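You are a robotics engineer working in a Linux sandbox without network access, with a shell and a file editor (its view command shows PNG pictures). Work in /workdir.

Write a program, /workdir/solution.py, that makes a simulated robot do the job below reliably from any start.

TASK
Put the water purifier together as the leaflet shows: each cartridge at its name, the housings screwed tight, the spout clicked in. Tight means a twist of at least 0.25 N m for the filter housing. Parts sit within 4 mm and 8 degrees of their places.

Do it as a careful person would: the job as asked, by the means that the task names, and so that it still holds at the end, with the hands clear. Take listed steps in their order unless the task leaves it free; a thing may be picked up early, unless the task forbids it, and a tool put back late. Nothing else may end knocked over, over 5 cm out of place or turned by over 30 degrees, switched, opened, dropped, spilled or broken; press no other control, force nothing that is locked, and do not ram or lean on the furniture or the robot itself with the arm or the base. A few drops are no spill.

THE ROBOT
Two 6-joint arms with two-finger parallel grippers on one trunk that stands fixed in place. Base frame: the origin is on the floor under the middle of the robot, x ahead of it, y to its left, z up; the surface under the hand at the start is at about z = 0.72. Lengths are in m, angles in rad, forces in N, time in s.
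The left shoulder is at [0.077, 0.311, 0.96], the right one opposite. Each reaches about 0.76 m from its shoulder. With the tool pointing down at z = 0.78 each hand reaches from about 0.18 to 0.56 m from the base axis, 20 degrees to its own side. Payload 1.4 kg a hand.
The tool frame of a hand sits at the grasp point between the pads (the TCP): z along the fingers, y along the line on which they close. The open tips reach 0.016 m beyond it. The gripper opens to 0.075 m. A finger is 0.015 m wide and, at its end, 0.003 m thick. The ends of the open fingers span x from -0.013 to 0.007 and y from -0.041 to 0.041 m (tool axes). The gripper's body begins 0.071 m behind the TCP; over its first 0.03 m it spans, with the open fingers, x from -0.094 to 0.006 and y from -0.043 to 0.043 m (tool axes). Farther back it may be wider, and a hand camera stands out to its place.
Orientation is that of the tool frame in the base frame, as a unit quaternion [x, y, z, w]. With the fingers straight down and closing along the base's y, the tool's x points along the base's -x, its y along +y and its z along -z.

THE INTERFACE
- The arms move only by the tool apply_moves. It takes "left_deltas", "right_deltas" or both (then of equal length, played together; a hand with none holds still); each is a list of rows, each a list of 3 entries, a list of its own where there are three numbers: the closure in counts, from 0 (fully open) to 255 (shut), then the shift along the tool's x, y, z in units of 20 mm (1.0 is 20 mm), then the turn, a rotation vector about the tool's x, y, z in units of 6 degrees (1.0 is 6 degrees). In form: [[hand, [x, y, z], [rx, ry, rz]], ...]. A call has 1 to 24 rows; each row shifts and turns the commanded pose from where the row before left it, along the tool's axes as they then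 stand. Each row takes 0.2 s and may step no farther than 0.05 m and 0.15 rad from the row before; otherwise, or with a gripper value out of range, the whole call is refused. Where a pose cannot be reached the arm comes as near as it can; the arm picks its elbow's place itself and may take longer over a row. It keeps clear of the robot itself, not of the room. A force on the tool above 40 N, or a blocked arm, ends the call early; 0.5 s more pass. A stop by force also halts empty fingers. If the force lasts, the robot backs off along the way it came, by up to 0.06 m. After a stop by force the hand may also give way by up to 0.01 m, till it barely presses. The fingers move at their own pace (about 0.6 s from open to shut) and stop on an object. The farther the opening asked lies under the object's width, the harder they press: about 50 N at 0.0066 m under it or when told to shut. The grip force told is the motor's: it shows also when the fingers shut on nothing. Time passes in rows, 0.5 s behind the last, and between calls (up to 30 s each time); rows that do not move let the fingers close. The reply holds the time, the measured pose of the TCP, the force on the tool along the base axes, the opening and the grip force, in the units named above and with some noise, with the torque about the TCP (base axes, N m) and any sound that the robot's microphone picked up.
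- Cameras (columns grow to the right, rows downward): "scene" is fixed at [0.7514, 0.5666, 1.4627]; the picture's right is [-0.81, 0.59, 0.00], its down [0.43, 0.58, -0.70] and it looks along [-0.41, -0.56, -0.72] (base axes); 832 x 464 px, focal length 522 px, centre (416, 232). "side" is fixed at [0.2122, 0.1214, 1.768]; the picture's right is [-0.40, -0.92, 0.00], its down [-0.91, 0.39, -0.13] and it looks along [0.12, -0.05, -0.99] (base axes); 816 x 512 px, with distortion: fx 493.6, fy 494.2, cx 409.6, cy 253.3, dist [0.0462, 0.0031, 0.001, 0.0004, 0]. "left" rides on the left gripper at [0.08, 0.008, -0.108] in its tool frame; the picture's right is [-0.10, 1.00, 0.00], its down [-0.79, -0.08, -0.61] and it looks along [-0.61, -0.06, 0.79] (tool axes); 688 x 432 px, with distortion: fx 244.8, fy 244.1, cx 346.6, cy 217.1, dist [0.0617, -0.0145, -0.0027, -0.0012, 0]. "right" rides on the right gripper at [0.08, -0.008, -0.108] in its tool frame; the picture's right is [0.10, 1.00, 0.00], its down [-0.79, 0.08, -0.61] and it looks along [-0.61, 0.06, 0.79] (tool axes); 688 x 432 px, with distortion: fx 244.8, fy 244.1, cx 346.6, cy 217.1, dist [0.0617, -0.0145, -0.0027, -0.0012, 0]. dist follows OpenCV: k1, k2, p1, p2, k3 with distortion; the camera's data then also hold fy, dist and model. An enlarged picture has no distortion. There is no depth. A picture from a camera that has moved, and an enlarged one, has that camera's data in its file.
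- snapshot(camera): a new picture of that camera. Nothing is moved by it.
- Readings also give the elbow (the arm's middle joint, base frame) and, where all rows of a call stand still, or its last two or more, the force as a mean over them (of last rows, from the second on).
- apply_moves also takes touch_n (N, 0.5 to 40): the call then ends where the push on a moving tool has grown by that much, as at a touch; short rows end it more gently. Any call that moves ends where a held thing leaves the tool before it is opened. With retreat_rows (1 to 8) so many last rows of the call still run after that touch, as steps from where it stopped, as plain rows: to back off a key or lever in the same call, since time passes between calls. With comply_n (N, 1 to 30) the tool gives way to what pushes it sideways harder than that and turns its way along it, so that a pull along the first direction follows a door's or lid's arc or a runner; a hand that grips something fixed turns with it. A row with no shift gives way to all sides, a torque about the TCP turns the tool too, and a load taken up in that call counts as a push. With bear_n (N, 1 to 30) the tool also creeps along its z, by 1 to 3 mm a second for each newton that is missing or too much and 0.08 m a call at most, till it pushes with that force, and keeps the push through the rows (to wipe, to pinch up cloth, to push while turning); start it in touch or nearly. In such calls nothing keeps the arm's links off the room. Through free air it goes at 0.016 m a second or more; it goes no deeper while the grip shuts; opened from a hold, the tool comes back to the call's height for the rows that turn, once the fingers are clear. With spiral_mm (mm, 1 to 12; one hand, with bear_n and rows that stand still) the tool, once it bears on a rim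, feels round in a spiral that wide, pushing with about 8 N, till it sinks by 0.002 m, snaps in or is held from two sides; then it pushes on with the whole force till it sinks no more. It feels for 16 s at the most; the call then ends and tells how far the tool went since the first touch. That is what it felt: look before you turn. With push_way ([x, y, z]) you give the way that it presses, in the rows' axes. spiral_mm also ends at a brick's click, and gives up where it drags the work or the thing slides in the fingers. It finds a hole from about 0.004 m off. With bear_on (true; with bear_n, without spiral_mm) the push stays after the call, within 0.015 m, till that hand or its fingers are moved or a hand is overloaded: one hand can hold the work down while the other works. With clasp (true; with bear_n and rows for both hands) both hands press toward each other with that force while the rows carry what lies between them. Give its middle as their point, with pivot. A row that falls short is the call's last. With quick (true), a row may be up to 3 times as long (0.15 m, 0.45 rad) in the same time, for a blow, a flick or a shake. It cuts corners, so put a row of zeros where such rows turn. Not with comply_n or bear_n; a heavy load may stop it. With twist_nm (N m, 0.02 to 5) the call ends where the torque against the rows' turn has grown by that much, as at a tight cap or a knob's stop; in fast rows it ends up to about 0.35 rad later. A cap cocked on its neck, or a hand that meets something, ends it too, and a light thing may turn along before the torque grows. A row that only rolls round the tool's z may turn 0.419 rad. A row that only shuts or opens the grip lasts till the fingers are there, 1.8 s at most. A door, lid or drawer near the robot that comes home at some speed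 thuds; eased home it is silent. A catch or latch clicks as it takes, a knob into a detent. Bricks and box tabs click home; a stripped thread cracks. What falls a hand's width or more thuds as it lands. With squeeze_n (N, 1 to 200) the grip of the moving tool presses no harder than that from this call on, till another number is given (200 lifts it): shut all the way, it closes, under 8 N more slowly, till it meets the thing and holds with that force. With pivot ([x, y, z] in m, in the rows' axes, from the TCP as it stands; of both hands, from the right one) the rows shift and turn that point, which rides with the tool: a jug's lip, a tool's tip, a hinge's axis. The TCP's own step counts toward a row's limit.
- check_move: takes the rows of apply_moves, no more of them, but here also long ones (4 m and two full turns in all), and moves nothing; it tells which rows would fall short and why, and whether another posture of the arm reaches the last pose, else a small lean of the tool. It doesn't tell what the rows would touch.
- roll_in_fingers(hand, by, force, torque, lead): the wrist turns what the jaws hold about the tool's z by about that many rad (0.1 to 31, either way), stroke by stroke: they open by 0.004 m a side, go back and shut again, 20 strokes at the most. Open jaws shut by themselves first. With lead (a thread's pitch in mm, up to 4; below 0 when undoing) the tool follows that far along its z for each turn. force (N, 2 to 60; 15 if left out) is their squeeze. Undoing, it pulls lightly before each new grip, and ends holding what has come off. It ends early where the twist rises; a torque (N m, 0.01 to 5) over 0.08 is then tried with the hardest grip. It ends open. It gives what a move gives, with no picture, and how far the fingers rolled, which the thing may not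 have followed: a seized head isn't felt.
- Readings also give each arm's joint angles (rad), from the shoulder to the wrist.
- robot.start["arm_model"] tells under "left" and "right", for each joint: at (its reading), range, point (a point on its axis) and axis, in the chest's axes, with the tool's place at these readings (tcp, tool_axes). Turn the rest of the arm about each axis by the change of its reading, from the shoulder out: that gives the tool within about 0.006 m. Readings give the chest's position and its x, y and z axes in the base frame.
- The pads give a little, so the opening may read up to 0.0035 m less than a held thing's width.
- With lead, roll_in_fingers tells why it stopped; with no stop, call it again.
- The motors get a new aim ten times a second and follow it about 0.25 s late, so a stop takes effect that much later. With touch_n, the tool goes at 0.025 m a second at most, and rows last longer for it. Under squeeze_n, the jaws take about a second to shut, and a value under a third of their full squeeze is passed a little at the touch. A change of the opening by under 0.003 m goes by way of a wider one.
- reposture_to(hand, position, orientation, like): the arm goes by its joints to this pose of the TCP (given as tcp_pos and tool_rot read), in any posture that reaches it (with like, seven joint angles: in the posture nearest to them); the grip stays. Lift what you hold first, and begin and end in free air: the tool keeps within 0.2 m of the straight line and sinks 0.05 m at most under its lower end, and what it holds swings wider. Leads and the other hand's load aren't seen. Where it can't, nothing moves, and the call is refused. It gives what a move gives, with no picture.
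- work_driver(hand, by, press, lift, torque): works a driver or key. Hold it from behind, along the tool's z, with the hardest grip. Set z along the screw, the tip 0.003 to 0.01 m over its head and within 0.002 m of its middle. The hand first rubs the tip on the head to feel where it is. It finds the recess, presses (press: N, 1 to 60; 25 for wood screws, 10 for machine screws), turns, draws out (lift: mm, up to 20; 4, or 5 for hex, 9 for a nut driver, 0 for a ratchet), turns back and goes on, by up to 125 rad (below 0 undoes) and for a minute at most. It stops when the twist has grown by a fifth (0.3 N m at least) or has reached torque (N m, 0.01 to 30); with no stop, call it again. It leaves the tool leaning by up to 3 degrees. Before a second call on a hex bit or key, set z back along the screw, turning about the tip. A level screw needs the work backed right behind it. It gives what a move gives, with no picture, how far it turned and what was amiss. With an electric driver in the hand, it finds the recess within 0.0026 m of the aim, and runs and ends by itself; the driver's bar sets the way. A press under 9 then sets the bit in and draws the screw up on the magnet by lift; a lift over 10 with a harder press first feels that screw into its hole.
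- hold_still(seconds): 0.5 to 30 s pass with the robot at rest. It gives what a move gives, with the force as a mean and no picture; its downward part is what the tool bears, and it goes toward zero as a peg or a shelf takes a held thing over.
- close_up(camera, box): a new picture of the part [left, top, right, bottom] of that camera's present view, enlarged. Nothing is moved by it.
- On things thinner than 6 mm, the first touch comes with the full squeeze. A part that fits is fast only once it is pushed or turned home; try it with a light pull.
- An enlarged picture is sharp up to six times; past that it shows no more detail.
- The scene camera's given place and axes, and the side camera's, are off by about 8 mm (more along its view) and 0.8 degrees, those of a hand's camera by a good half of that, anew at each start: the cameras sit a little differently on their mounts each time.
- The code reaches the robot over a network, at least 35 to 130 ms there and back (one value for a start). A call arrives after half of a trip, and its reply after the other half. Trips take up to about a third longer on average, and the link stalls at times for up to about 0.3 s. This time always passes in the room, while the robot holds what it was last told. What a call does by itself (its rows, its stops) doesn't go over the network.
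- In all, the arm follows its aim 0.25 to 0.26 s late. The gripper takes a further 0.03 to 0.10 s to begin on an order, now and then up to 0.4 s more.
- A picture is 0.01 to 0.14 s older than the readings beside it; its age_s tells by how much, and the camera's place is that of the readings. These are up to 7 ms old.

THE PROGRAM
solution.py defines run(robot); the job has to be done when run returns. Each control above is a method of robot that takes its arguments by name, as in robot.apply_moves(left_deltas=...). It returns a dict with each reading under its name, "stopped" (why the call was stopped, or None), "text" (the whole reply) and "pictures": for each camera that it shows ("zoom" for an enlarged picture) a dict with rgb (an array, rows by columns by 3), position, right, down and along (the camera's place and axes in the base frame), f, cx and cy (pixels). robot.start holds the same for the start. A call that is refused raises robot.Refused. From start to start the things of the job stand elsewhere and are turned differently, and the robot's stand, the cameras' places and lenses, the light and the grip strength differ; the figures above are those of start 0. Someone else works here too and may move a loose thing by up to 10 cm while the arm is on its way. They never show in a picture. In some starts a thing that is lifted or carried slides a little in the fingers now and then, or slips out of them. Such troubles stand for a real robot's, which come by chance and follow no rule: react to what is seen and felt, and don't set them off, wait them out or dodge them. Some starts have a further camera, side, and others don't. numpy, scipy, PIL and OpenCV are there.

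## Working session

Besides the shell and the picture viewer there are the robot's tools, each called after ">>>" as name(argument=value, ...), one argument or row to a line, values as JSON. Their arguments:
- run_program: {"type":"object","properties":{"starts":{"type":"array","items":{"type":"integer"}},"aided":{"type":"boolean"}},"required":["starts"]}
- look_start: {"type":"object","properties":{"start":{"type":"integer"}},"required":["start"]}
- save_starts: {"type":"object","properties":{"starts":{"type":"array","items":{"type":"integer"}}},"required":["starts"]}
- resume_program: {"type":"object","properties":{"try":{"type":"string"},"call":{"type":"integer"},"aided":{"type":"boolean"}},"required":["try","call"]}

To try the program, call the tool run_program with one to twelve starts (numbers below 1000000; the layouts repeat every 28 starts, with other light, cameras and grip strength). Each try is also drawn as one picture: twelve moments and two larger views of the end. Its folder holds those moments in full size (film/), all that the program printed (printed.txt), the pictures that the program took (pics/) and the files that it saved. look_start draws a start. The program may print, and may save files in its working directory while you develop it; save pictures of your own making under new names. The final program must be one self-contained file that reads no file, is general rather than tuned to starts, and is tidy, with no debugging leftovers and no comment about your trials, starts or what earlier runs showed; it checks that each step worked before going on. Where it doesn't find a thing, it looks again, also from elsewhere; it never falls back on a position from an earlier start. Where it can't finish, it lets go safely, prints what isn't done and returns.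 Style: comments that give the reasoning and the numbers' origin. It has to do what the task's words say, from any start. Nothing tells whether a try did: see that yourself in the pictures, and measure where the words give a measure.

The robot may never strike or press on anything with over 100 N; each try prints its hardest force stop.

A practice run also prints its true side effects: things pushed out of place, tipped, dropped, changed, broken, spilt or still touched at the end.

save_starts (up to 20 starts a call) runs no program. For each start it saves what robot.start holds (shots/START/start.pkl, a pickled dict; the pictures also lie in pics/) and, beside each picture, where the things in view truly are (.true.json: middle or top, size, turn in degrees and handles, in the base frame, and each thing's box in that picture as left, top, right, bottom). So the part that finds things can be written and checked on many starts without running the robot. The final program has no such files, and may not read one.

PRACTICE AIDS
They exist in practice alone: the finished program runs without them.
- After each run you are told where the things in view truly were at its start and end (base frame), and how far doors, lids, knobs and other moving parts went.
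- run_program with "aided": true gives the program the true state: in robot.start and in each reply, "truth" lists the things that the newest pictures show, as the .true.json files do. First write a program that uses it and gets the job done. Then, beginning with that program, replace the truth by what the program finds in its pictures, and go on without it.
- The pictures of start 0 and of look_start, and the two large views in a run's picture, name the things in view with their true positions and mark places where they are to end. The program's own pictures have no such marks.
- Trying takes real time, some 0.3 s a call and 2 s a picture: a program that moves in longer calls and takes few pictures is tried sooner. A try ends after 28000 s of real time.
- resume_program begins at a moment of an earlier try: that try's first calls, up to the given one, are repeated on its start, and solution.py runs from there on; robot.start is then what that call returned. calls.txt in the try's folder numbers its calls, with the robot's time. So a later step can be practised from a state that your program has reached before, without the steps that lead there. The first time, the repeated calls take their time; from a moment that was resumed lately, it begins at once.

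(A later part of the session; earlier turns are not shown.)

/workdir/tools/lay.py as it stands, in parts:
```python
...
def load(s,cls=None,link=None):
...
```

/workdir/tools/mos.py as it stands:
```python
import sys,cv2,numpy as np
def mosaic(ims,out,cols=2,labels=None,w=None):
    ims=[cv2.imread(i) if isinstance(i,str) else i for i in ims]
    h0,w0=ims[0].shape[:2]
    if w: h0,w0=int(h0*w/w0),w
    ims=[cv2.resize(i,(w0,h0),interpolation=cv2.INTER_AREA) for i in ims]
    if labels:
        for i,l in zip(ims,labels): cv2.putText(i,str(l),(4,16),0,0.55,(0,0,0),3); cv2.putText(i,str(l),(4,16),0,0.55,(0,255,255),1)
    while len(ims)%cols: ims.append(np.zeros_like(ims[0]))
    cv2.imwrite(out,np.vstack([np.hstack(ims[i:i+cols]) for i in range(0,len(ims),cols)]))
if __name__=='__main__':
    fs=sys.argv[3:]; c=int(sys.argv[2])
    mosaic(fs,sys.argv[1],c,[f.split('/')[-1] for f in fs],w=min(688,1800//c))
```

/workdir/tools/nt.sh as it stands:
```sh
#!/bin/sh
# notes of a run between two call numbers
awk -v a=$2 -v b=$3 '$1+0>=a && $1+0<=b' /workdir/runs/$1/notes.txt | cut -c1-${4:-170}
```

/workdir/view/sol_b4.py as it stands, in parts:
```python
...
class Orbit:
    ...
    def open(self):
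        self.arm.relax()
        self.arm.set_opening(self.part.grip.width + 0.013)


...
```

```bash
cd /workdir; cat src/70_parts.py src/86_plan.py
```

```text
# ---------------------------------------------------------------- the parts and how they are held

TIP_CORNERS = np.array([[0.006, 0, 0.0155], [-0.0023, 0, 0.0156], [-0.0122, 0, 0.0069]])
SPINS = pose(about_z(np.radians(np.arange(0, 360, 10))))


class Grip:
    """Holds are poses of the tool in the part's frame: a height on its axis that lies at the point
    pad between the fingers, and a lean about the line on which they close.

    A lean of 10 to 25 degrees lets the camera see the foot of the part best. Leaning the other
    way, or so far that the place under the foot leaves the picture, a hold cannot fit the part.
    """

    def __init__(self, width, squeeze, stand_off, places, leans, spins=(0,), by_tips=False):
        self.width, self.squeeze, self.stand_off, self.pad = width, squeeze, stand_off, places[0][1]
        holds, leaning, costs = [], [], []
        for (height, pad, cost), lean, spin in itertools.product(places, np.radians(leans), np.radians(spins)):
            rot = hand_axes(spin, lean)
            lowest = ((TIP_CORNERS - pad) @ rot[2]).min() if by_tips else 0
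            hold = pose(rot, Z * (height - lowest) - rot @ pad)
            # The gripper's body begins 0.071 m behind the TCP.
            if by_tips or carry(inverse(hold), circle(width / 2, 0, 1)[0])[:, 2].min() > -0.062:
                holds.append(hold)
                leaning.append(lean)
                costs.append(cost)
        self.holds, self.leans, self.costs = np.array(holds), np.array(leaning), np.array(costs)
        # The camera sits at x = 0.08, z = -0.108 in the tool frame and sees slopes x / z of up to 0.04.
        under = carry(inverse(self.holds), circle(max(width / 2, 0.02), -0.02, 1)[0])
        slopes = ((under[..., 0] - 0.08) / (under[..., 2] + 0.108)).max(1)
        costs = 2 * np.maximum(0.15 - self.leans, 0) + 2.5 * np.maximum(self.leans - 0.42, 0) + 8 * np.maximum(slopes + 0.03, 0)
        self.fitting_costs = np.where((self.leans >= 0) & (self.leans < 1.1) & (slopes < 0.04), costs, np.inf)


LEANS = [-135, -120, -105, -90, -75, -60, -45, -30, -15, 0, 10, 20, 30, 40, 50, 60, 75, 90, 105, 120, 135]
# Points between the pads, in the middle of their width, from deep in the hand to near the tips.
DEEP, MIDDLE, SHALLOW, TIP = np.array([[-0.004, 0, -0.001], [-0.003, 0, 0.004], [0, 0, 0.009], [0.001, 0, 0.012]])
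RING_GRIP = Grip(0.055, 45, 0.03, [(-0.001, TIP, 0), (0.0015, TIP, 0.5)], [0, 10, 20, 30, 40], by_tips=True)
PLUG_GRIP = Grip(0.015, 20, 0.035, [(0.0185, SHALLOW, 0)], LEANS[5:-5], by_tips=True)
CARTRIDGE_GRIP = Grip(0.0346, 25, 0.055, [(0.07, MIDDLE, 0), (0.05, MIDDLE, 0.1), (0.05, SHALLOW, 0.4)], LEANS[1:-1])
HOUSING_GRIP = Grip(0.0512, 30, 0.065, [(0.108, DEEP, 0), (0.075, DEEP, 0.15), (0.066, SHALLOW, 0.4)], LEANS)
SPOUT_GRIP = Grip(0.008, 50, 0.075, [(0.152, DEEP, 0)], [0, 10, 20, 25, 30, 40, 50], [-90, 90])
# From the arch's side, the spout's own tail hides its foot unless the hand leans by 20 degrees.
SPOUT_GRIP.fitting_costs[(SPOUT_GRIP.holds[:, 1, 0] < 0) & (SPOUT_GRIP.leans < 0.3)] = np.inf


class Part:
    """A part lies about (mark), has been fitted (seat, a pose on the base), or is in a hand (holder,
    hold): it came from origin, the pads took it in the pose grasp, and it was last seen at in_hand.

    tilts are those of its axis (degrees) at which it can rest, floors the heights it may rest on.
    """

    def __init__(self, name, shape, grip=None, colour=None, tilts=(0,), floors=(TABLE + 0.004,)):
        self.name, self.shape, self.grip, self.colour, self.tilts, self.floors = name, shape, grip, colour, tilts, floors
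        self.mark = self.holder = self.hold = self.in_hand = self.grasp = self.origin = self.seat = None
        self.turns = self.trim = 0.0

    def stances(self, yaws):
        """Its poses at rest around the origin, with this many headings of a tilted axis."""
        return [self.shape.stance(math.radians(tilt), yaw, floor) for tilt in self.tilts for floor in self.floors
                for yaw in np.arange(yaws if tilt % 180 else 1) * 2 * math.pi / yaws]

    def rivals(self, at):
        """The poses that colour alone cannot tell from this one."""
        middle = carry(at, self.shape.middle)
        if isinstance(self.shape, Spout):
            return list(about_axis(at[:3, 3], at, np.radians(np.arange(0, 360, 15))))
        if self.shape is PLUG:
            return [shifted(stance, middle * [1, 1, 0]) for stance in self.stances(12)]
        if self.shape is RING and middle[2] > TABLE + 0.024:
            # On a neck it may be wedged (by up to 8 degrees) or hang from the rim (16).
            return [upright(*middle[:2], TABLE + BASE.top)] + [
                shifted(RING.stance(tilt, yaw, TABLE + BASE.top), middle * [1, 1, 0])
                for tilt in np.radians([8, 16]) for yaw in np.arange(8) * math.pi / 4]
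        if abs(at[2, 2]) > 0.5:
            return [at]
        turns = np.add.outer([0, math.pi] if self.shape is HOUSING else [0], [-0.13, 0, 0.13]).ravel()
        return list(about_axis(middle, at, turns))


def ease(q, gap):
    """Cost of a posture from its room to the joint limits and to other things (m), a bent wrist, and
    an arm that is stretched out or across the chest, where it is hard to move by a millimetre."""
    room = leeway(q)
    costs = (0.03 / np.maximum(room - 0.04, 1e-3) + 0.004 / (np.abs(gap) + 0.002)
             + 0.25 * (q[..., 4] - math.pi / 2) ** 2 + 0.03 * q[..., 5] ** 2
             + 2 * np.maximum(1.1 - q[..., 2], 0) ** 2 + 3 * np.maximum(q[..., 0] - 0.9, 0) ** 2)
    return np.where((room > 0.07) & (gap > 0), costs, np.inf)


# ---------------------------------------------------------------- planning

# One carry: the part is taken with the tool at take (in the part's frame), counts from then on as
# turned, is held by its grip's hold of that number, and goes to the pose place with the tool at put.
Carry = collections.namedtuple("Carry", "cost part arm take turned hold place put to_goal")
END_OVER_END = pose(about_x(math.pi), Z * 0.1)
LIFT, SET_DOWN_COST = 0.04, 1.2


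class Planner(Survey):
    """Chooses arm and hold, and a place to set a part down where one hold cannot do it all."""

    # How far (m) the fingers may brush what is next to a part.
    brush = 0.0

    def around(self, arm, part, at):
        """The obstacles of a hand that holds the part at this pose. What the part stands in or on
        is no wider than the part, so it is not in the fingers' way."""
        return [(frame, sizes) for frame, sizes in self.obstacles(arm, part, parked=True)
                if sizes[0] or length((frame - at)[:2, 3]) > 0.008]

    def strain(self, arm, part, at, tools, shifts=(0,), spare=0.008):
        """For a stack of tool poses at a part, the cost of going through these shifts of them with
        the fingers this much wider than the part."""
        on_tool, blocks = hand_balls(part.grip.width + spare), self.around(arm, part, at)
        costs = np.zeros(len(tools))
        for by in shifts:
            alive = np.flatnonzero(np.isfinite(costs))
            if len(alive):
                q = self.chart.joints(arm.side, shifted(tools, by)[alive])
                # Postures near one in which an attempt has failed cost more, so that the next one differs.
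                shun = sum(np.exp(-((q - old) ** 2).sum(1) / 0.15) for other, old in self.shunned if other is arm)
                costs[alive] = np.maximum(costs[alive], shun + ease(q, self.clearance(arm, q, on_tool, blocks) + self.brush))
        return costs

    def approaches(self, arm, part, at, tools):
        """The open hand comes and goes along its fingers or upright: the cost and the shift of the better way."""
        ways = np.array([-tools[:, :3, 2], np.tile(Z, (len(tools), 1))]) * part.grip.stand_off
        costs = np.array([self.strain(arm, part, at, tools, (way, way / 2)) for way in ways])
        return costs.min(0), ways[(costs[1] < costs[0] - 0.1).astype(int), np.arange(len(tools))]

    def table(self, part, at, spins, shifts, spare=0.008):
        """For each arm, hold and spin of the part about its axis: the cost of holding it there and
        after these shifts, and the cost of getting there. Also the tool poses."""
        tools = at @ spins @ part.grip.holds[:, None]
        holding, coming = np.full((2, 2, *tools.shape[:2]), np.inf)
        for k, arm in enumerate(self.arms):
            alive = (leeway(backward(arm.side, tools)) > 0) & (tools[..., 2, 2] < 0.1) & (abs(tools[..., 2, 1]) < 0.7)
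            holding[k, alive] = self.strain(arm, part, at, tools[alive], shifts, spare)
            alive = np.isfinite(holding[k])
            coming[k, alive] = self.approaches(arm, part, at, tools[alive])[0]
        return holding, coming, tools

    def options(self, part, at, rise=LIFT):
        """For each arm and hold, the cost and the tool pose of the best way to have the part at this
        pose and to take it straight up by rise."""
        *costs, tools = self.table(part, at, SPINS[:1] if part is self.spout else SPINS, (0, Z * rise, Z * rise / 2))
        # Fingers that close on a slant roll a lying part away.
        costs = np.maximum(*costs) + 3 * tools[..., 2, 1] ** 2
        return costs.min(2) + part.grip.costs, tools[np.arange(len(tools)), costs.argmin(2)]

    def spots(self, room, count):
        """Places on the table that are flat and free within this radius, spread over the work space."""
        grid = Grid(0.004)
        free = self.bare.copy()
        for x, y, radius in self.vacated:
            free = np.maximum(free, radius - np.hypot(grid.x - x, grid.y - y))
        flat = (free > room) & (grid.x > 0.22) & (grid.x < 0.6) & (abs(grid.y) < 0.45)
        if not flat.any():
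            return []
        points = np.column_stack([grid.x[flat], grid.y[flat], np.full(flat.sum(), TABLE + 0.01)])
        blocks = self.fixtures + TRUNK + [one for part, at in self.known() if not part.holder
                                          for one in part.shape.blocks(at)]
        gap = gaps(points, np.zeros(len(points)), blocks, 0.1) - room
        merit = np.minimum(free[flat] - room, 0.02) + 0.3 * gap - 0.06 * np.hypot(points[:, 0] - 0.33, points[:, 1])
        merit[gap < 0.005] = -np.inf
        chosen = []
        while len(chosen) < count and merit.max() > -np.inf:
            chosen.append(points[merit.argmax()] * [1, 1, 0])
            merit[np.hypot(*(points - chosen[-1])[:, :2].T) < 0.06] = -np.inf
        return chosen

    def rests(self, part, lying):
        """Poses in which the part could be set down, each with its options."""
        if part is self.spout or lying and len(part.tilts) == 1:
            return []
        if lying:
            poses = [shifted(part.shape.stance(math.radians(part.tilts[1]), yaw, TABLE), spot)
                     for spot in self.spots(max(0.6 * part.shape.reach, 0.025), 4) for yaw in np.arange(8) * math.pi / 4]
        else:
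            poses = [upright(x, y, TABLE) for x, y, _ in self.spots(part.shape.radius + 0.008, 12)]
        return [(at, *self.options(part, at)) for at in poses]

    def starts(self, part):
        """The ways to take a part: its frame's turn, and for each arm and hold the cost and the tool's pose."""
        if part.holder:
            costs = np.full((2, len(part.grip.holds)), np.inf)
            costs[self.arms.index(part.holder), part.hold] = 0
            return [(np.eye(4), costs, np.array([part.grip.holds] * 2))]
        found = []
        for turned in (np.eye(4), END_OVER_END)[:1 + (part in self.cartridges)]:
            costs, tools = self.options(part, part.mark.pose @ turned)
            found.append((turned, costs, inverse(part.mark.pose) @ tools))
        return found

    def easiest(self, parts, goals, rise):
        kind = parts[0]
        starts = [(part, *start) for part in parts for start in self.starts(part) if np.isfinite(start[1]).any()]
        # An end is a pose, for each arm and hold the cost from there on and the tool's pose, and whether it is a goal.
        final = []
        for extra, goal in goals:
            costs, tools = self.options(kind, goal, rise)
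            final.append((goal, costs + kind.grip.fitting_costs + extra, tools, True))
        best, rests, ends = None, [], final
        for lying, good in ((None, 2.4), (False, 7), (True, 0)):
            if lying is not None:
                rests += self.rests(kind, lying) if starts else []
                for _ in range(3):
                    onward = np.min([costs for _, costs, _, _ in ends], 0) if goals else None
                    ends = final + [(at, costs + SET_DOWN_COST + ((costs + onward).min() if goals else 0), tools, False)
                                    for at, costs, tools in rests]
            for (part, turned, taking, takes), (place, putting, puts, to_goal) in itertools.product(starts, ends):
                total = taking + putting
                arm, hold = np.unravel_index(total.argmin(), total.shape)
                if total[arm, hold] < (best.cost if best else np.inf):
                    best = Carry(total[arm, hold], part, self.arms[arm], takes[arm, hold], turned, hold,
                                 place, puts[arm, hold], to_goal)
            if best and best.cost < good:
                break
        return best

    def plan(self, parts, goals=(), rise=LIFT):
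        """The first carry of the easiest way to get one of these like parts to one of the goals, which
        are pairs of an extra cost and a pose; with no goals, to any place of rest."""
        for self.brush in (0, 0.004, 0.008):
            best = self.easiest(parts, goals, rise)
            if best:
                note("PLAN", best.part.name, best.cost, best.arm.name, math.degrees(best.part.grip.leans[best.hold]),
                     best.to_goal, best.place[:3, 3], best.place[2, 2], self.brush)
                return best
        raise Trouble(f"no hand can take the {parts[0].name} to its place")
```

```bash
cd /workdir; tools/nt.sh 028_start3 0 90 150 | grep -v surprise | tail -70; cat runs/028_start3/printed.txt | tail -12
```

```text
75 observe end plug (0.81 17)
75 observe end plug (1 17)
75 observe end plug (0.78 14)
75 observe end plug None
75 examine end plug ((0.989 5 0 0) (0.7111 4 117 90) (0.9318 5 53 90) (0.7075 4 53 60)) 5 [0.568 0.156 0.738] [0. 0. 1.]
75 candidate sediment cartridge (1.328 1.072 1.041 1.022)
75 observe sediment cartridge (0.86 95)
75 observe sediment cartridge (0.85 75)
75 observe sediment cartridge (0.86 71)
75 observe sediment cartridge (0.87 75)
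75 observe sediment cartridge (0.93 54)
75 examine sediment cartridge ((0.8684 5 0 0)) 5 [0.464 0.36  0.774] [0. 0. 1.]
75 candidate spout (1.199 1.1 1.02 1.02)
75 observe spout (0.87 135)
75 observe spout (0.78 121)
75 observe spout (0.85 106)
75 observe spout (0.82 160)
75 observe spout (0.89 152)
75 examine spout ((0.8413 5 1 -105)) 5 [ 0.38  -0.359  0.853] [ 0.    -0.023  1.   ]
75 travel left 1 1 1 [0.3 0.4 1. ]
76 travel right 1 1 1 [ 0.5 -0.4  1. ]
78 observe spout (0.76 265)
78 observe spout (0.87 135)
78 observe spout (0.78 121)
78 observe spout (0.85 106)
78 observe spout (0.82 160)
78 examine spout ((0.8032 5 1 -105)) 5 [ 0.38  -0.359  0.853] [ 0.    -0.023  1.   ]
78 PLAN end plug 0.3617 left 20 True [0.389 0.004 0.84 ] 1 0
78 travel right 1 1 1 [ 0.3 -0.4  1. ]
79 travel left 1 5 5 [0.299 0.132 0.787]
82 observe end plug None
82 observe end plug None
82 observe end plug None
82 observe end plug None
82 examine end plug ((0 0 117 150) (0 0 117 120) (0 0 53 180) (0 0 53 150)) 1 [0.312 0.125 0.737] [0.799 0.    0.602]
82 observe end plug (0.87 116)
82 examine end plug ((0.8655 1 0 -10)) 1 [0.312 0.125 0.733] [ 0.002 -0.013  1.   ]
82 observe end plug (0.87 117)
84 settle [-0.  -0.2  1.2] -> [-0.  -0.2  1.2] [ 0.175 -0.043 -0.256] 0
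85 gripped end plug 0.014 16.6
86 travel left 1 2 1 [0.386 0.006 0.905]
89 observe base (0.93 247)
90 held end plug (0.96 93 1.1 [  6.2 -13.7  -6.    0.1   0.2  -0.9])
90 wall 434 robot 211
90 CRASH Traceback (most recent call last):
  File "solution.py", line 2746, in guarded
    try: body(J)
         ~~~~^^^
  File "solution.py", line 2762, in short
    J.steps=steps; J.work()
                   ~~~~~~^^
  File "solution.py", line 2666, in work
    self.persist(*to_do[0][1:])
    ~~~~~~~~~~~~^^^^^^^^^^^^^^^
  File "solution.py", line 2740, in persist
    try: return P(s,step,*a)
                ~^^^^^^^^^^^
  File "solution.py", line 2638, in persist
    return step(*arguments)
  File "solution.py", line 2438, in install
    put(first or loose, seat)
    ~~~^^^^^^^^^^^^^^^^^^^^^^
  File "solution.py", line 2377, in put_plug
    host = min(self.cartridges, key=lambda one: length((one.seat - seat)[:2, 3]))
  File "solution.py", line 2377, in <lambda>
    host = min(self.cartridges, key=lambda one: length((one.seat - seat)[:2, 3]))
                                                        ~~~~~~~~~^~~~~~
TypeError: unsupported operand type(s) for -: 'NoneType' and 'float'

90 wall 434 robot 211
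    return step(*arguments)
  File "solution.py", line 2438, in install
    put(first or loose, seat)
    ~~~^^^^^^^^^^^^^^^^^^^^^^
  File "solution.py", line 2377, in put_plug
    host = min(self.cartridges, key=lambda one: length((one.seat - seat)[:2, 3]))
  File "solution.py", line 2377, in <lambda>
    host = min(self.cartridges, key=lambda one: length((one.seat - seat)[:2, 3]))
                                                        ~~~~~~~~~^~~~~~
TypeError: unsupported operand type(s) for -: 'NoneType' and 'float'

time 202.1 calls 91 90 wall 434 robot 211 cpu 72
```

```bash
cd /workdir; cat src/84_survey.py
```

```text
# ---------------------------------------------------------------- surveying the table

TOUR = np.array([(50, 0.33, -45), (0, 0.22, 0), (-5, 0.4, -65), (-40, 0.27, 0), (-35, 0.42, 70)])
LOOKOUTS = list(itertools.product(range(-60, 61, 15), (0.2, 0.27, 0.34, 0.41), range(-80, 81, 20)))


class Survey(Hands):
    """Finds the base and the parts by looking from above with both hands."""

    def tour(self):
        """Pictures from six lookouts of each hand; every tour takes somewhat different ones."""
        stops = list(TOUR + np.array([8, -0.015, 12]) * (0, 1, -1)[self.tours % 3])
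        views = []
        # The hands go opposite ways round, so that they never meet in the middle.
        for pair in zip(stops + [PARKED], stops[::-1] + [PARKED]):
            aims = {}
            for arm, stop in zip(self.arms, pair):
                # At the outset a hand may be low, with nothing known of what stands near it.
                path = [] if self.tours or views else [arm.q - [0, 0.17, 0, -0.1, 0, 0]]
                arm.ask_opening(FULL_OPENING)
                aims[arm] = arm.lead(path + [backward(arm.side, lookout(arm.side, *stop))], 0.04)
            self.link.play({arm: own + own[-1:] * 2 for arm, own in aims.items()})
            views += [self.picture(arm) for arm in self.arms]
        self.tours += 1
        return views

    def peer(self, points, earlier=()):
        """An enlarged picture of some points, from the lookout that is nearest and most unlike the earlier views."""
        middle = points.mean(0)
        sights = [unit(middle - self.chart.camera(view)[:3, 3]) for view in earlier]
        choices = []
        for arm in self.arms:
            lens, tools = self.lenses[arm], np.array([lookout(arm.side, *stop) for stop in LOOKOUTS])
            cameras = tools @ self.chart.on_hand(lens)
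            local = carry(inverse(cameras), points)
            # The fingers fill the lower half of the picture.
            outside = np.maximum(abs(lens.pixels(local) / lens.size - [0.5, 0.26]) - [0.33, 0.2], 0).sum(2).mean(1)
            sight = middle - cameras[:, :3, 3]
            unlike = np.min([np.full(len(tools), 0.7)] + [np.linalg.norm(unit(sight) - old, axis=1) for old in sights], 0)
            costs = np.linalg.norm(sight, axis=1) - 0.3 * unlike + 3 * outside
            costs[leeway(self.chart.joints(arm.side, tools)) < 0.1] = np.inf
            choices.append((costs.min(), arm, tools[costs.argmin()]))
        _, arm, tool = min(choices, key=lambda choice: choice[0])
        self.make_room(arm)
        self.travel(arm, tool)
        return self.picture(arm, widened(points, 0.03))

    def find_fingers(self, views):
        """The fingers show where each camera sits on its hand; in the mean of a tour only they are sharp."""
        for arm in self.arms:
            own = [view for view in views if view.arm is arm]
            mean, shape = copy.copy(own[0]), Fingers(own[0].opening)
            mean.rgb = np.uint8(np.exp(sum(LOG[view.rgb] for view in own) / len(own)) - 11.5)
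            sighting = mean.fit(shape, mean.slide(shape, inverse(mean.mount), 0.012, (), 14)[0], spread_of(0.005, 0.008))
            if sighting is None:
                raise Trouble("a hand camera does not show its fingers")
            self.chart.fingers[arm.side] = (own[0], sighting)
            for view in own:
                view.hide_hand(sighting.pose, 0.0015)

    def find_base(self, views):
        """Look for the base where it was, and else everywhere. Returns whether it was seen."""
        fitted = [part for part in self.parts if part.seat is not None]
        seen = self.base.mark and sum(self.observe(view, self.base) for view in views) > len(views) // 4
        if not seen:
            found = [(view, search_base(view, self.chart.camera(view), fitted)) for view in views]
            found = [(view, sighting, self.chart.camera(view) @ sighting.pose) for view, sighting in found if sighting]
            if not found:
                return False
            # A view of one end alone can get the base the wrong way round; the fullest one decides.
            best = max(found, key=lambda one: one[1].count)[2]
            self.base.mark = resting(BASE, best, 1)
            for view, sighting, at in found:
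                if at[:3, 0] @ best[:3, 0] > 0.9 and length((at - best)[:3, 3]) < 0.12:
                    self.chart.add(view, self.base.mark, sighting)
        self.chart.solve(3)
        return True

    def plainest(self, views, part, at, most):
        """The views that show a part at this pose largest, with a weight and the screens of each."""
        found = []
        for view in views:
            local = inverse(self.chart.camera(view)) @ at
            points = carry(local, part.shape.balls()[:, :3])
            found.append((view.shows(view.pixels(points)).mean() ** 2 * view.f / max(points[:, 2].mean(), 0.05), view, local))
        found.sort(key=lambda one: -one[0])
        return [(weight, view, self.screens(view, part, local)) for weight, view, local in found[:most] if weight > 300]

    def agreement(self, shown, part, at):
        """How well the part's outline meets edges in these views, from -1 to 1."""
        scores = [weight * view.slide(part.shape, inverse(self.chart.camera(view)) @ at, 0.012, screens)[1]
                  for weight, view, screens in shown]
        return sum(scores) / (sum(weight for weight, *_ in shown) + 200)

    def vacant(self, part, at):
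        balls = moved_balls(at, part.shape.balls())
        blocks = self.fixtures + [one for other, where in self.known(part) for one in other.shape.blocks(where)]
        return gaps(balls[:, :3], balls[:, 3], blocks).min() > -0.012

    def examine(self, views, part, poses):
        """Of these poses, the one that the views bear out best: the share of its outline that was
        found, a landmark for it, and the sightings."""
        shown = self.plainest(views, part, poses[0], 5)
        # A fit finds few of the chrome arch's edges, so the rough agreement tells the spout's heading better.
        tried, most = [], 1 if part is self.spout else 4
        unlike = 0.1 if part.shape is RING else 0.5
        for at in sorted(poses, key=lambda at: -self.agreement(shown[:5 - most // 2], part, at) - stands(at)):
            if len(tried) < most and all(length(difference(at, mark.pose)[:3]) > unlike for _, mark, _ in tried):
                mark = resting(part.shape, at, 0.006)
                fits = [(weight, view, self.sight_mark(view, part, mark)) for weight, view, _ in shown]
                share = sum(weight * fit.support for weight, _, fit in fits if fit) / (sum(one[0] for one in shown) + 1)
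                tried.append((share, mark, [(view, fit) for _, view, fit in fits if fit]))
        note("examine", part.name, [(one[0], len(one[2]), round(math.degrees(math.acos(min(1, one[1].pose[2, 2])))), round(math.degrees(heading(one[1].pose[:3, 0])))) for one in tried], len(shown), carry(poses[0], part.shape.middle), poses[0][:3, 2])
        # Most parts stand, so it takes clear evidence to believe that one has tipped over.
        return max(tried, key=lambda one: one[0] + 0.08 * stands(one[1].pose))

    def confirm(self, views, part, places):
        """Check a place by its edges, with closer looks while there is doubt."""
        at, close = places[0][1], []
        poses = part.rivals(at)
        poses += [other for _, other in places[1:4] if length((other - at)[:3, 3]) < 0.1 and abs(other[2, 2] - at[2, 2]) > 0.5]
        while True:
            share, mark, fits = self.examine(views + close, part, poses)
            # From afar other things pass for the chrome spout, and a standing plug for a tipped one.
            tricky = part is self.spout or part.shape is PLUG and not stands(mark.pose)
            enough = len(close) == 2 or len(fits) > 2 - len(close) and (close or not tricky)
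            if enough and share > (0.75, part.shape.plain - 0.1, 0.5)[len(close)]:
                part.mark = mark
                for view, fit in fits:
                    self.chart.add(view, mark, fit)
                return
            if len(close) == 2 or close and not any(view in close for view, _ in fits) and share < 0.3:
                return
            points = np.vstack([corners(part.shape, rival) for rival in part.rivals(mark.pose)[::4]])
            close.append(self.peer(points, close + [view for view, _ in fits[:2]]))

    def locate(self, views, votes, alike):
        """Find parts of one kind: colour says where they may be, edges confirm it."""
        kind = alike[0]
        places = [(score, at) for score, at in votes.candidates(kind.shape, kind.colour, kind.stances(24), 40)
                  if score > 0.25 and self.vacant(kind, at)]
        places = [(score + self.agreement(self.plainest(views, kind, at, 3), kind, at), at)
                  for score, at in places if score > 0.6 * places[0][0]]
        places.sort(key=lambda place: -place[0])
        for _ in range(len(alike) + 3):
            part = next((part for part in alike if not part.mark), None)
            places = [place for place in places if part and place[0] > 0.6 and self.vacant(part, place[1])]
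            if not places:
                break
            note("candidate", part.name, [place[0] for place in places[:4]])
            self.confirm(views, part, places)
            places = places[1:]
        self.chart.solve(2)

    def missing(self):
        return [part for part in self.parts if self.where(part) is None]

    def take_stock(self, views):
        """Find the leaflet, the parts that are missing and the bare table in these views."""
        # Each kind that is found improves the calibration for the fainter ones after it.
        for colours in (("red", "green", "black", "blue"), ("yellow", "white", "chrome")):
            votes = Votes(views, [self.chart.camera(view) for view in views])
            facing = [upright(0, 0, TABLE, yaw) for yaw in np.radians(np.arange(-120, -59, 3))]
            [(score, at)] = votes.candidates(LEAFLET, "ink", facing, 1)
            note("leaflet", score, at[:3, 3], heading(at[:3, 0]))
            self.fixtures = LEAFLET.blocks(at) if score > 0.5 else self.fixtures
            for colour in colours:
                alike = [part for part in self.missing() if part.colour == colour]
                if alike:
                    self.locate(views, votes, alike)
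        self.bare = votes.bare_table()

    def survey(self):
        """Find the base and all that lies about; with something missing, look again from elsewhere."""
        views = []
        for attempt in range(3):
            for arm in self.arms:
                if self.tours:
                    self.park(arm)
            fresh = self.tour()
            views += fresh
            if not self.chart.fingers:
                self.find_fingers(fresh)
            if not attempt:
                for part in self.parts:
                    part.mark = None
            if self.find_base(fresh):
                self.take_stock(views)
                if not self.missing():
                    break
        for view in views:
            view.forget()
        if not self.base.mark:
            raise Trouble("the base is not to be seen")
```

```bash
cd /workdir; for s in 2 3 4 7; do echo == $s; grep -E "examine end plug|candidate end plug|PLAN end|TROUBLE" runs/028_start$s/notes.txt | cut -c1-190; done; ls shots | head -40; ls runs/028_start3 | head -80 | tr '\n' ' '
```

```text
== 2
26 candidate end plug (1.569 1.348 1.203)
26 examine end plug ((0.5724 3 0 0) (0.7846 4 180 180) (0.6734 4 53 180) (0.7127 4 53 -150)) 5 [0.352 0.252 0.738] [0. 0. 1.]
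29 examine end plug ((0.8391 4 0 0) (0.9687 5 180 180) (0.6675 4 53 -90) (0.7945 4 53 -60)) 5 [0.352 0.252 0.738] [0. 0. 1.]
29 candidate end plug (1.348 1.203)
29 examine end plug ((0.8213 4 0 0) (0.5031 3 180 180) (0.5925 3 53 -60) (0.5609 3 117 90)) 5 [0.608 0.068 0.738] [0. 0. 1.]
29 candidate end plug (1.203)
29 examine end plug ((0.6074 3 0 0) (0.553 3 53 90) (0.5599 3 53 120) (0.5821 3 53 -150)) 5 [ 0.576 -0.036  0.738] [0. 0. 1.]
32 examine end plug ((0.868 4 0 0) (0.7036 4 53 -150) (0.5608 3 53 -120) (0.6885 4 180 180)) 5 [ 0.576 -0.036  0.738] [0. 0. 1.]
84 TROUBLE no hand can take the end plug to its place
84 TROUBLE no hand can take the end plug to its place
103 candidate end plug (1.372 1.282 0.887 0.7873)
103 examine end plug ((0.7692 4 0 0) (0.5322 3 53 120) (0.5405 3 53 -150) (0.4768 3 53 -120)) 5 [ 0.576 -0.036  0.738] [0. 0. 1.]
103 candidate end plug (1.282 0.887 0.7873)
103 examine end plug ((0.5712 3 0 0) (0.7042 4 53 60) (0.5306 3 53 90) (0.5273 3 53 120)) 5 [0.352 0.252 0.738] [0. 0. 1.]
105 examine end plug ((0.6863 3 0 0) (0.6768 3 180 180) (0.6682 3 53 -90) (0.7703 4 117 -120)) 5 [0.352 0.252 0.738] [0. 0. 1.]
105 candidate end plug (0.887 0.7873)
105 examine end plug ((0.487 2 0 0) (0 0 117 -90) (0.1837 1 53 -60) (0 0 53 -120)) 3 [ 0.444 -0.66   0.738] [0. 0. 1.]
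108 examine end plug ((0.1836 2 0 0) (0 0 117 -90) (0 0 53 -120) (0.1907 2 180 180)) 4 [ 0.444 -0.66   0.738] [0. 0. 1.]
108 candidate end plug (0.7873)
108 examine end plug ((0.9892 5 0 0) (0.5349 3 180 180) (0.523 3 53 -60) (0.5409 3 53 -120)) 5 [0.608 0.068 0.738] [0. 0. 1.]
110 PLAN end plug 0.6193 right 30 True [ 0.401 -0.001  0.84 ] 1 0
114 examine end plug ((0 0 117 -120) (0 0 180 180) (0 0 117 150) (0 0 117 -90)) 1 [ 0.577 -0.035  0.737] [0.799 0.    0.602]
114 examine end plug ((0.8953 1 0 -3)) 1 [ 0.577 -0.035  0.733] [-0.005 -0.     1.   ]
== 3
20 candidate end plug (1.686 1.67 1.396 0.7147)
20 examine end plug ((0.7403 4 0 0) (0.965 5 180 180) (0.5185 3 53 150) (0.6625 4 117 120)) 5 [0.308 0.284 0.738] [0. 0. 1.]
22 examine end plug ((0.753 4 0 0) (0.9208 5 180 180) (0.8232 5 53 120) (0.7315 4 117 120)) 5 [0.308 0.284 0.738] [0. 0. 1.]
22 candidate end plug (1.67 1.396 0.7147 0.6766)
22 examine end plug ((0.9751 5 0 0) (0.7081 4 53 150) (0.8162 5 53 180) (0.8001 5 53 -150)) 5 [0.312 0.124 0.738] [0. 0. 1.]
22 candidate end plug (1.396 0.7147 0.6766 0.6692)
22 examine end plug ((0.9771 5 0 0) (0.3807 2 180 180) (0.7423 4 53 90) (0.5925 3 53 30)) 5 [0.568 0.156 0.738] [0. 0. 1.]
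54 TROUBLE no hand can take the end plug to its place
54 TROUBLE no hand can take the end plug to its place
73 candidate end plug (1.695 1.634 1.1 0.7858)
73 examine end plug ((0.9997 5 0 0) (0.7504 4 53 150) (0.9638 5 180 180) (0.7703 4 53 120)) 5 [0.312 0.124 0.738] [0. 0. 1.]
73 candidate end plug (1.634 1.1 0.7858)
73 examine end plug ((0.7463 4 0 0) (0.8286 5 53 150) (0.9581 5 180 180) (0.8448 5 117 150)) 5 [0.308 0.284 0.738] [0. 0. 1.]
75 examine end plug ((0.8186 4 0 0) (0.975 5 180 180) (0.8065 4 53 -150) (0.286 3 117 -90)) 5 [0.308 0.284 0.738] [0. 0. 1.]
75 candidate end plug (1.1 0.7858)
75 examine end plug ((0.989 5 0 0) (0.7111 4 117 90) (0.9318 5 53 90) (0.7075 4 53 60)) 5 [0.568 0.156 0.738] [0. 0. 1.]
78 PLAN end plug 0.3617 left 20 True [0.389 0.004 0.84 ] 1 0
82 examine end plug ((0 0 117 150) (0 0 117 120) (0 0 53 180) (0 0 53 150)) 1 [0.312 0.125 0.737] [0.799 0.    0.602]
82 examine end plug ((0.8655 1 0 -10)) 1 [0.312 0.125 0.733] [ 0.002 -0.013  1.   ]
== 4
18 candidate end plug (1.719 0.9824 0.7407)
18 examine end plug ((0.9998 5 0 0) (0.9665 5 180 180) (0.5541 3 53 -150) (0.6324 4 117 150)) 5 [0.344 0.288 0.738] [0. 0. 1.]
18 candidate end plug (0.9824 0.7407)
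18 examine end plug ((0 0 0 0) (0 0 117 30) (0 0 53 -30) (0 0 117 150)) 5 [0.524 0.252 0.738] [0. 0. 1.]
20 examine end plug ((0 0 0 0) (0 0 117 150) (0 0 117 180) (0.6973 3 53 90)) 5 [0.524 0.252 0.738] [0. 0. 1.]
22 examine end plug ((0 0 0 0) (0.8206 4 53 90) (0.05586 1 117 90) (0 0 117 180)) 5 [0.524 0.252 0.738] [0. 0. 1.]
22 candidate end plug (0.7407)
22 examine end plug ((0.9997 5 0 0) (0.7219 4 117 180) (0.7127 4 180 180) (0.718 4 117 150)) 5 [ 0.552 -0.06   0.738] [0. 0. 1.]
57 PLAN end plug 2.841 left -60 False [ 0.28  -0.111  0.725] 0.6018 0
62 examine end plug ((0 0 0 0) (0 0 117 30) (0 0 117 60) (0.7846 1 117 90)) 1 [0.529 0.255 0.738] [0. 0. 1.]
62 examine end plug ((0.8466 1 55 83)) 1 [0.529 0.255 0.731] [0.043 0.823 0.567]
74 PLAN end plug 0.4837 right 20 True [ 0.439 -0.204  0.84 ] 1 0
80 examine end plug ((0 0 0 0) (0 0 117 90) (0.6742 1 180 180) (0 0 53 0)) 1 [ 0.279 -0.099  0.738] [0. 0. 1.]
80 examine end plug ((0.7962 1 53 74)) 1 [ 0.279 -0.099  0.732] [0.002 0.796 0.606]
== 7
18 candidate end plug (1.679 1.629 1.605 0.7024)
18 examine end plug ((0.9997 5 0 0) (0.7501 4 180 180) (0.8426 5 117 180) (0.6894 4 117 -60)) 5 [ 0.252 -0.052  0.738] [0. 0. 1.]
18 candidate end plug (1.629 1.605 0.7024)
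18 examine end plug ((0.9389 5 0 0) (0.872 5 180 180) (0.855 5 53 180) (0.8453 5 117 150)) 5 [0.38  0.256 0.738] [0. 0. 1.]
18 candidate end plug (1.605 0.7024)
18 examine end plug ((0.1494 1 0 0) (0.9633 5 53 30) (0.1646 1 53 150) (0.2619 2 117 30)) 5 [0.208 0.016 0.738] [0. 0. 1.]
21 examine end plug ((0.4525 2 0 0) (0.9788 5 53 30) (0.107 1 180 180) (0.9637 5 53 0)) 5 [0.208 0.016 0.738] [0. 0. 1.]
55 TROUBLE the mineral cartridge has slipped in the fingers
66 TROUBLE the mineral cartridge is not where it was
85 candidate end plug (1.632 1.475 1.311 0.7336)
85 examine end plug ((0.9997 4 0 0) (0.4885 2 180 180) (0.8034 4 53 0) (0.6744 3 117 -150)) 4 [ 0.248 -0.056  0.738] [0. 0. 1.]
85 candidate end plug (1.475 1.311 0.7336 0.6509)
85 examine end plug ((0.9283 5 0 0) (0.6732 4 117 90) (0.9304 5 180 180) (0.7977 5 117 60)) 5 [0.384 0.256 0.738] [0. 0. 1.]
85 candidate end plug (1.311 0.7336 0.6509)
85 examine end plug ((0.1843 1 0 0) (0.7374 3 53 30) (0.2066 1 117 30) (0.1974 1 53 150)) 4 [0.208 0.016 0.738] [0. 0. 1.]
88 examine end plug ((0.4498 2 0 0) (0.8664 4 53 30) (0.5814 3 180 180) (0.09911 1 117 30)) 5 [0.208 0.016 0.738] [0. 0. 1.]
143 PLAN end plug 0.8988 right 30 True [ 0.408 -0.128  0.839] 1 0
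146 examine end plug ((0 0 0 0) (0 0 53 -60) (0 0 117 -60) (0 0 117 -120)) 1 [0.207 0.016 0.738] [0. 0. 1.]
146 examine end plug ((0.8609 1 48 30)) 1 [0.207 0.016 0.733] [0.637 0.382 0.669]
0
1
10
11
12
13
2
28
29
3
30
31
32
33
34
35
36
37
38
39
4
40
41
5
6
7
8
9
calls.txt film film.png fit_0018.jpg fit_0020.jpg fit_0022.jpg fit_0025.jpg fit_0029.jpg fit_0036.jpg fit_0037.jpg fit_0048.jpg fit_0054.jpg fit_0073.jpg fit_0075.jpg fit_0078.jpg fit_0082.jpg fit_0089.jpg fit_0090.jpg fits.pkl log.pkl notes.txt pics printed.txt solution.py 
```

```bash
cd /workdir; ls shots/3 shots/3/pics; python3 - <<'E'
import json,glob
for s in (2,3,4,7):
    seen={}
    for f in glob.glob(f'shots/{s}/pics/*.true.json')+glob.glob(f'shots/{s}/*.true.json'):
        d=json.load(open(f))
        L=d if isinstance(d,list) else d.get('things',d)
        for t in L:
            if 'plug' in t['name']: seen[t['name']+str(t.get('middle'))]={k:v for k,v in t.items() if k!='box'}
    print(s); [print('  ',v) for v in seen.values()]
E
python3 tools/mos.py view/a.png 2 runs/028_start3/fit_0022.jpg runs/028_start3/fit_0075.jpg runs/028_start2/fit_0029.jpg runs/028_start2/fit_0105.jpg
```

```text
shots/3:
pics
start.pkl

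shots/3/pics:
000_left.json
000_left.png
000_left.true.json
000_right.json
000_right.png
000_right.true.json
000_scene.json
000_scene.png
000_scene.true.json
000_side.json
000_side.png
000_side.true.json
2
   {'name': 'end plug', 'centre': [0.357, 0.25, 0.733], 'size': [0.028, 0.028, 0.027], 'yaw': -67.0, 'tilt': 0, 'foot_top_z': [0.72, 0.747]}
3
   {'name': 'end plug', 'centre': [0.319, 0.284, 0.733], 'size': [0.028, 0.028, 0.027], 'yaw': 157.0, 'tilt': 0, 'foot_top_z': [0.72, 0.747]}
4
   {'name': 'end plug', 'centre': [0.538, 0.263, 0.733], 'size': [0.028, 0.028, 0.027], 'yaw': -176.0, 'tilt': 57, 'foot_top_z': [0.712, 0.754]}
7
   {'name': 'end plug', 'centre': [0.383, 0.254, 0.741], 'size': [0.028, 0.028, 0.027], 'yaw': 70.0, 'tilt': 0, 'foot_top_z': [0.728, 0.755]}
```

View /workdir/view/a.png

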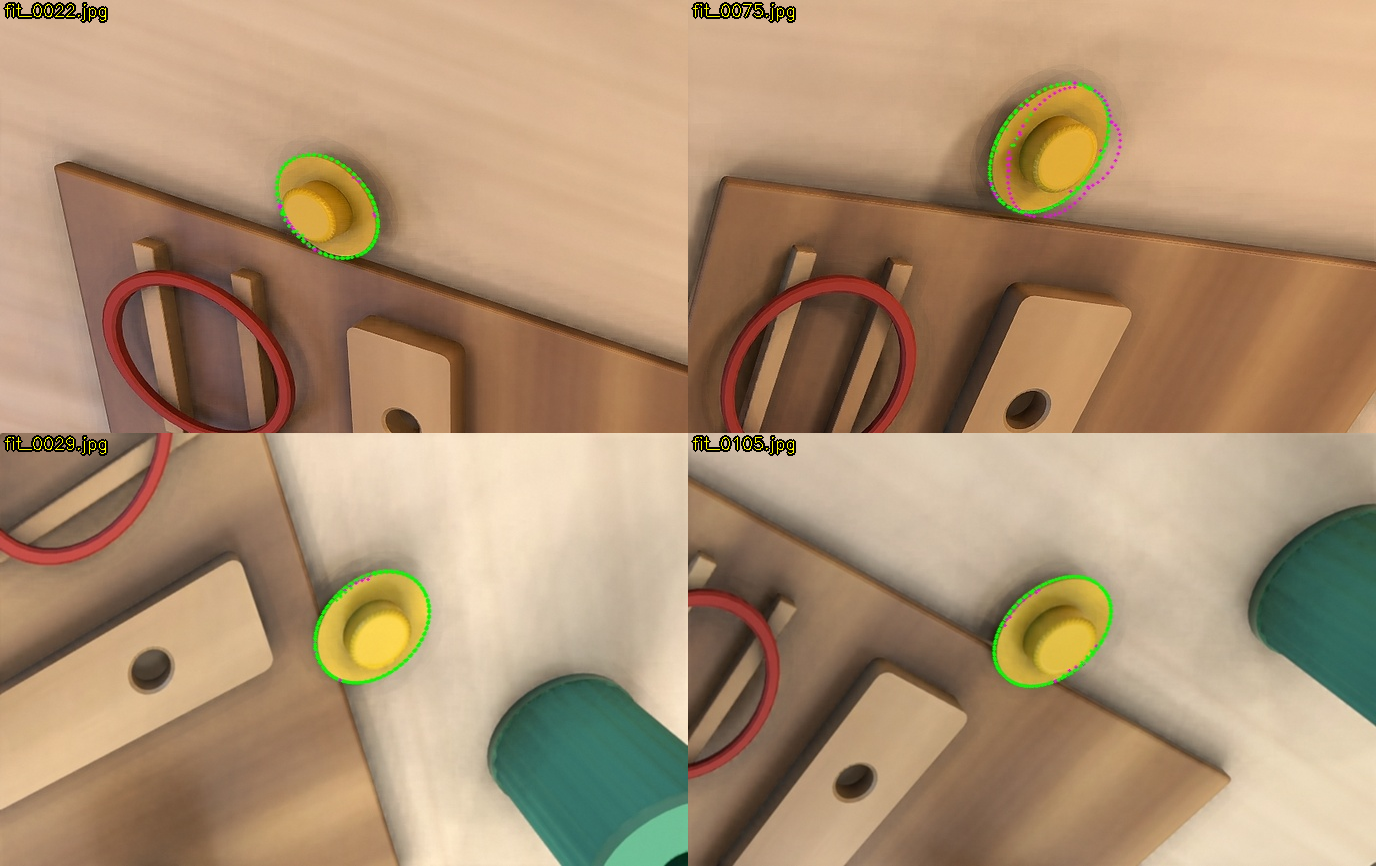

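```bash
cd /workdir; sed -n 1,175p src/20_shapes.py
```

```text
# ---------------------------------------------------------------- shapes
# A shape lists the edges that an eye sees of it: points, tangents, outward normals, and the step
# in log RGB that is expected across the edge on the way out (zero: any step will do). Sizes were
# measured by fitting these models to enlarged pictures.

LIGHTER = unit([1, 1, 1])
ANY_STEP = np.zeros(3)
# Edge points lie four pixels apart; a view is close if that is less than this (m).
CLOSE = 0.0012


def circle(radius, height, spacing, centre=(0, 0)):
    count = int(np.clip(2 * math.pi * radius / spacing, 10, 72))
    angle = (np.arange(count) + 0.5) * 2 * math.pi / count
    out = np.stack([np.cos(angle), np.sin(angle), 0 * angle], 1)
    return np.array([*centre, height]) + radius * out, cross(Z, out), out


def line(start, end, normal, spacing):
    start, end = np.asarray(start, float), np.asarray(end, float)
    count = int(np.clip(length(end - start) / spacing, 1, 40))
    points = start + np.outer((np.arange(count) + 0.5) / count, end - start)
    return points, np.tile(unit(end - start), (count, 1)), np.tile(normal, (count, 1))


def joined(parts):
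    """parts: (points, tangents, normals), colour step, and which of the points count."""
    rows = [np.hstack([*edge, np.tile(step, (len(edge[0]), 1))])[keep] for edge, step, keep in parts]
    return np.split(np.vstack(rows), 4, axis=1)


ALL = slice(None)


def pierces(eye, points, solids, near, far, bore=0.0):
    """Whether the sight lines meet a tube (radius, bottom, top) on the z axis, between the shares
    near and far of the way to the points."""
    ray = points - eye
    rise = np.where(np.abs(ray[:, 2]) < 1e-9, 1e-9, ray[:, 2])
    closest = -(ray[:, :2] @ eye[:2]) / ((ray[:, :2] ** 2).sum(1) + 1e-12)

    def off_axis(share):
        return np.hypot(*(eye[:2] + share[:, None] * ray[:, :2]).T)

    hit = np.zeros(len(points), bool)
    for radius, bottom, top in solids:
        a, b = (bottom - eye[2]) / rise, (top - eye[2]) / rise
        first, last = np.maximum(np.minimum(a, b), near), np.minimum(np.maximum(a, b), far)
        meets = (first < last) & (off_axis(np.clip(closest, first, last)) < radius)
        hit |= meets & (np.maximum(off_axis(first), off_axis(last)) > bore) if bore else meets
    return hit


def flanks(eye, radius, bottom, top, spacing):
    """The two straight lines in the outline of a cylinder."""
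    away = math.hypot(eye[0], eye[1])
    outs = [about_z(heading(eye) + way * math.acos(radius / away))[:, 0] for way in (-1, 1) if away > radius]
    return [line(out * radius + Z * bottom, out * radius + Z * top, out, spacing) for out in outs]


def rim(eye, spacing, radius, height, chamfer, up, outward=1):
    """A cylinder's rim, and the part of it over which the sight line grazes."""
    points, tangents, out = circle(radius, height, spacing)
    out = out * outward
    sideways, endways = ((eye - points) * out).sum(1), (eye[2] - height) * up
    normals = unit(out * abs(endways) + Z * up * np.abs(sideways)[:, None])
    steep = (np.abs(sideways) < abs(endways))[:, None]
    return (points - chamfer * np.where(steep, Z * up, out), tangents, normals), sideways * endways < 0


def block(frame, half_x, half_y, bottom, top, radius=0.0):
    """An obstacle: a prism on the frame's z axis over an oblong that is widened by the radius."""
    return frame, (half_x, half_y, bottom, top, radius)


class Lathe:
    """A stack of cylinders (radius, bottom, top) with chamfered rims; z = 0 is its foot.

    outline is the colour step across its outline; marks are circles (radius, height) drawn on it,
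    details those that show only in a close view. plain is the share of its edge points at which a
    good fit finds an edge.
    """

    bore, plain = 0.0, 0.85

    def __init__(self, solids, chamfers, outline, marks=(), details=()):
        self.solids, self.chamfers, self.outline, self.marks, self.details = solids, chamfers, outline, marks, details
        self.radius, self.height = max(solid[0] for solid in solids), solids[-1][2]
        self.middle, self.reach = Z * self.height / 2, math.hypot(self.radius, self.height / 2)

    def blocks(self, at):
        return [block(at, 0, 0, bottom, top, radius) for radius, bottom, top in self.solids]

    def distance(self, eye):
        return length(eye - self.middle)

    def screens(self, at):
        """What hides other things in a picture."""
        return [(at, self.solids, self.bore)]

    def balls(self):
        inset = min(0.6 * self.radius, self.height / 2)
        heights = np.linspace(inset, self.height - inset, math.ceil(self.height / self.radius))
        return np.array([[0, 0, z, self.radius] for z in heights])

    def stance(self, tilt, yaw, floor):
        """Its pose at rest on a floor, with the axis tilted towards the heading yaw and the middle over the origin."""
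        rot = about_z(yaw) @ about_y(tilt)
        lowest = min(z * math.cos(tilt) - radius * math.sin(tilt) for radius, *ends in self.solids for z in ends)
        return pose(rot, Z * (floor - lowest) - rot @ self.middle * [1, 1, 0])

    def probes(self):
        """Points well inside it, and points just outside."""
        inside, outside = [], [[-0.012 * Z, (self.height + 0.012) * Z]]
        for z in np.linspace(0.005, self.height - 0.005, 4):
            radius = next(radius for radius, bottom, top in self.solids if z <= top)
            inside.append(circle(0.6 * radius, z, 1)[0][::3])
            outside.append(circle(radius + 0.011, z, 1)[0][::2])
        return np.vstack(inside), np.vstack(outside)

    def edges(self, eye, spacing):
        parts = []
        for (radius, bottom, top), chamfer in zip(self.solids, self.chamfers):
            found = [rim(eye, spacing, radius, height, chamfer, up) for height, up in ((bottom, -1), (top, 1))
                     if (radius, height) not in self.marks]
            if top - bottom > 0.005:
                found += [(edge, True) for edge in flanks(eye, radius, bottom + 0.001, top - 0.001, spacing)]
            for edge, grazed in found:
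                clear = ~pierces(eye, edge[0] + 0.0012 * edge[2], self.solids, 0, 9)
                parts.append((edge, self.outline, grazed & clear))
        for radius, height in [*self.marks, *self.details * (spacing < CLOSE)]:
            edge = circle(radius, height, spacing)
            off = 0.0003 * edge[2] + Z * 0.0003 * np.sign(height - self.middle[2])
            parts.append((edge, ANY_STEP, ~pierces(eye, edge[0] + off, self.solids, 0, 1)))
        return joined(parts)


class Hoop(Lathe):
    """A seal ring: its bore is part of its outline."""

    def __init__(self, bore, *arguments):
        super().__init__(*arguments)
        self.bore = bore

    def balls(self):
        return np.column_stack([circle(self.bore - 0.003, self.height / 2, 1)[0], [0.008] * 10])

    def probes(self):
        return (circle((self.bore + self.radius) / 2, self.height / 2, 0.01)[0],
                np.vstack([circle(radius, self.height / 2, 1)[0] for radius in (0.012, 0.04)]))

    def edges(self, eye, spacing):
        rims = [rim(eye, spacing, radius, height, self.chamfers[0], up, outward)
                for radius, outward in ((self.radius, 1), (self.bore, -1))
                for height, up in ((0, -1), (self.height, 1))]
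        return joined([(edge, self.outline, grazed) for edge, grazed in rims])


class Spout(Lathe):
    """Stem and sleeve on the z axis, and a tube that arches over towards -y. Only its edges
    between the heights low and high are fitted."""

    tube, arch, shank, tail, plain = 0.004, 0.028, 0.169, 0.012, 0.75

    def __init__(self, low=-1.0, high=1.0):
        super().__init__([(0.005, 0, 0.018), (0.009, 0.018, 0.048)], [0.0005, 0.0015], ANY_STEP)
        self.height, self.middle, self.reach = self.shank + self.arch + self.tube, Z * 0.12, 0.12
        self.low, self.high = low, high

    def blocks(self, at):
        return super().blocks(at) + [
            block(at, 0, 0, 0, self.shank, self.tube),
            block(at @ pose(at=-Y * self.arch), 0, self.arch, self.shank - self.tail, self.height, self.tube)]

    def balls(self):
```

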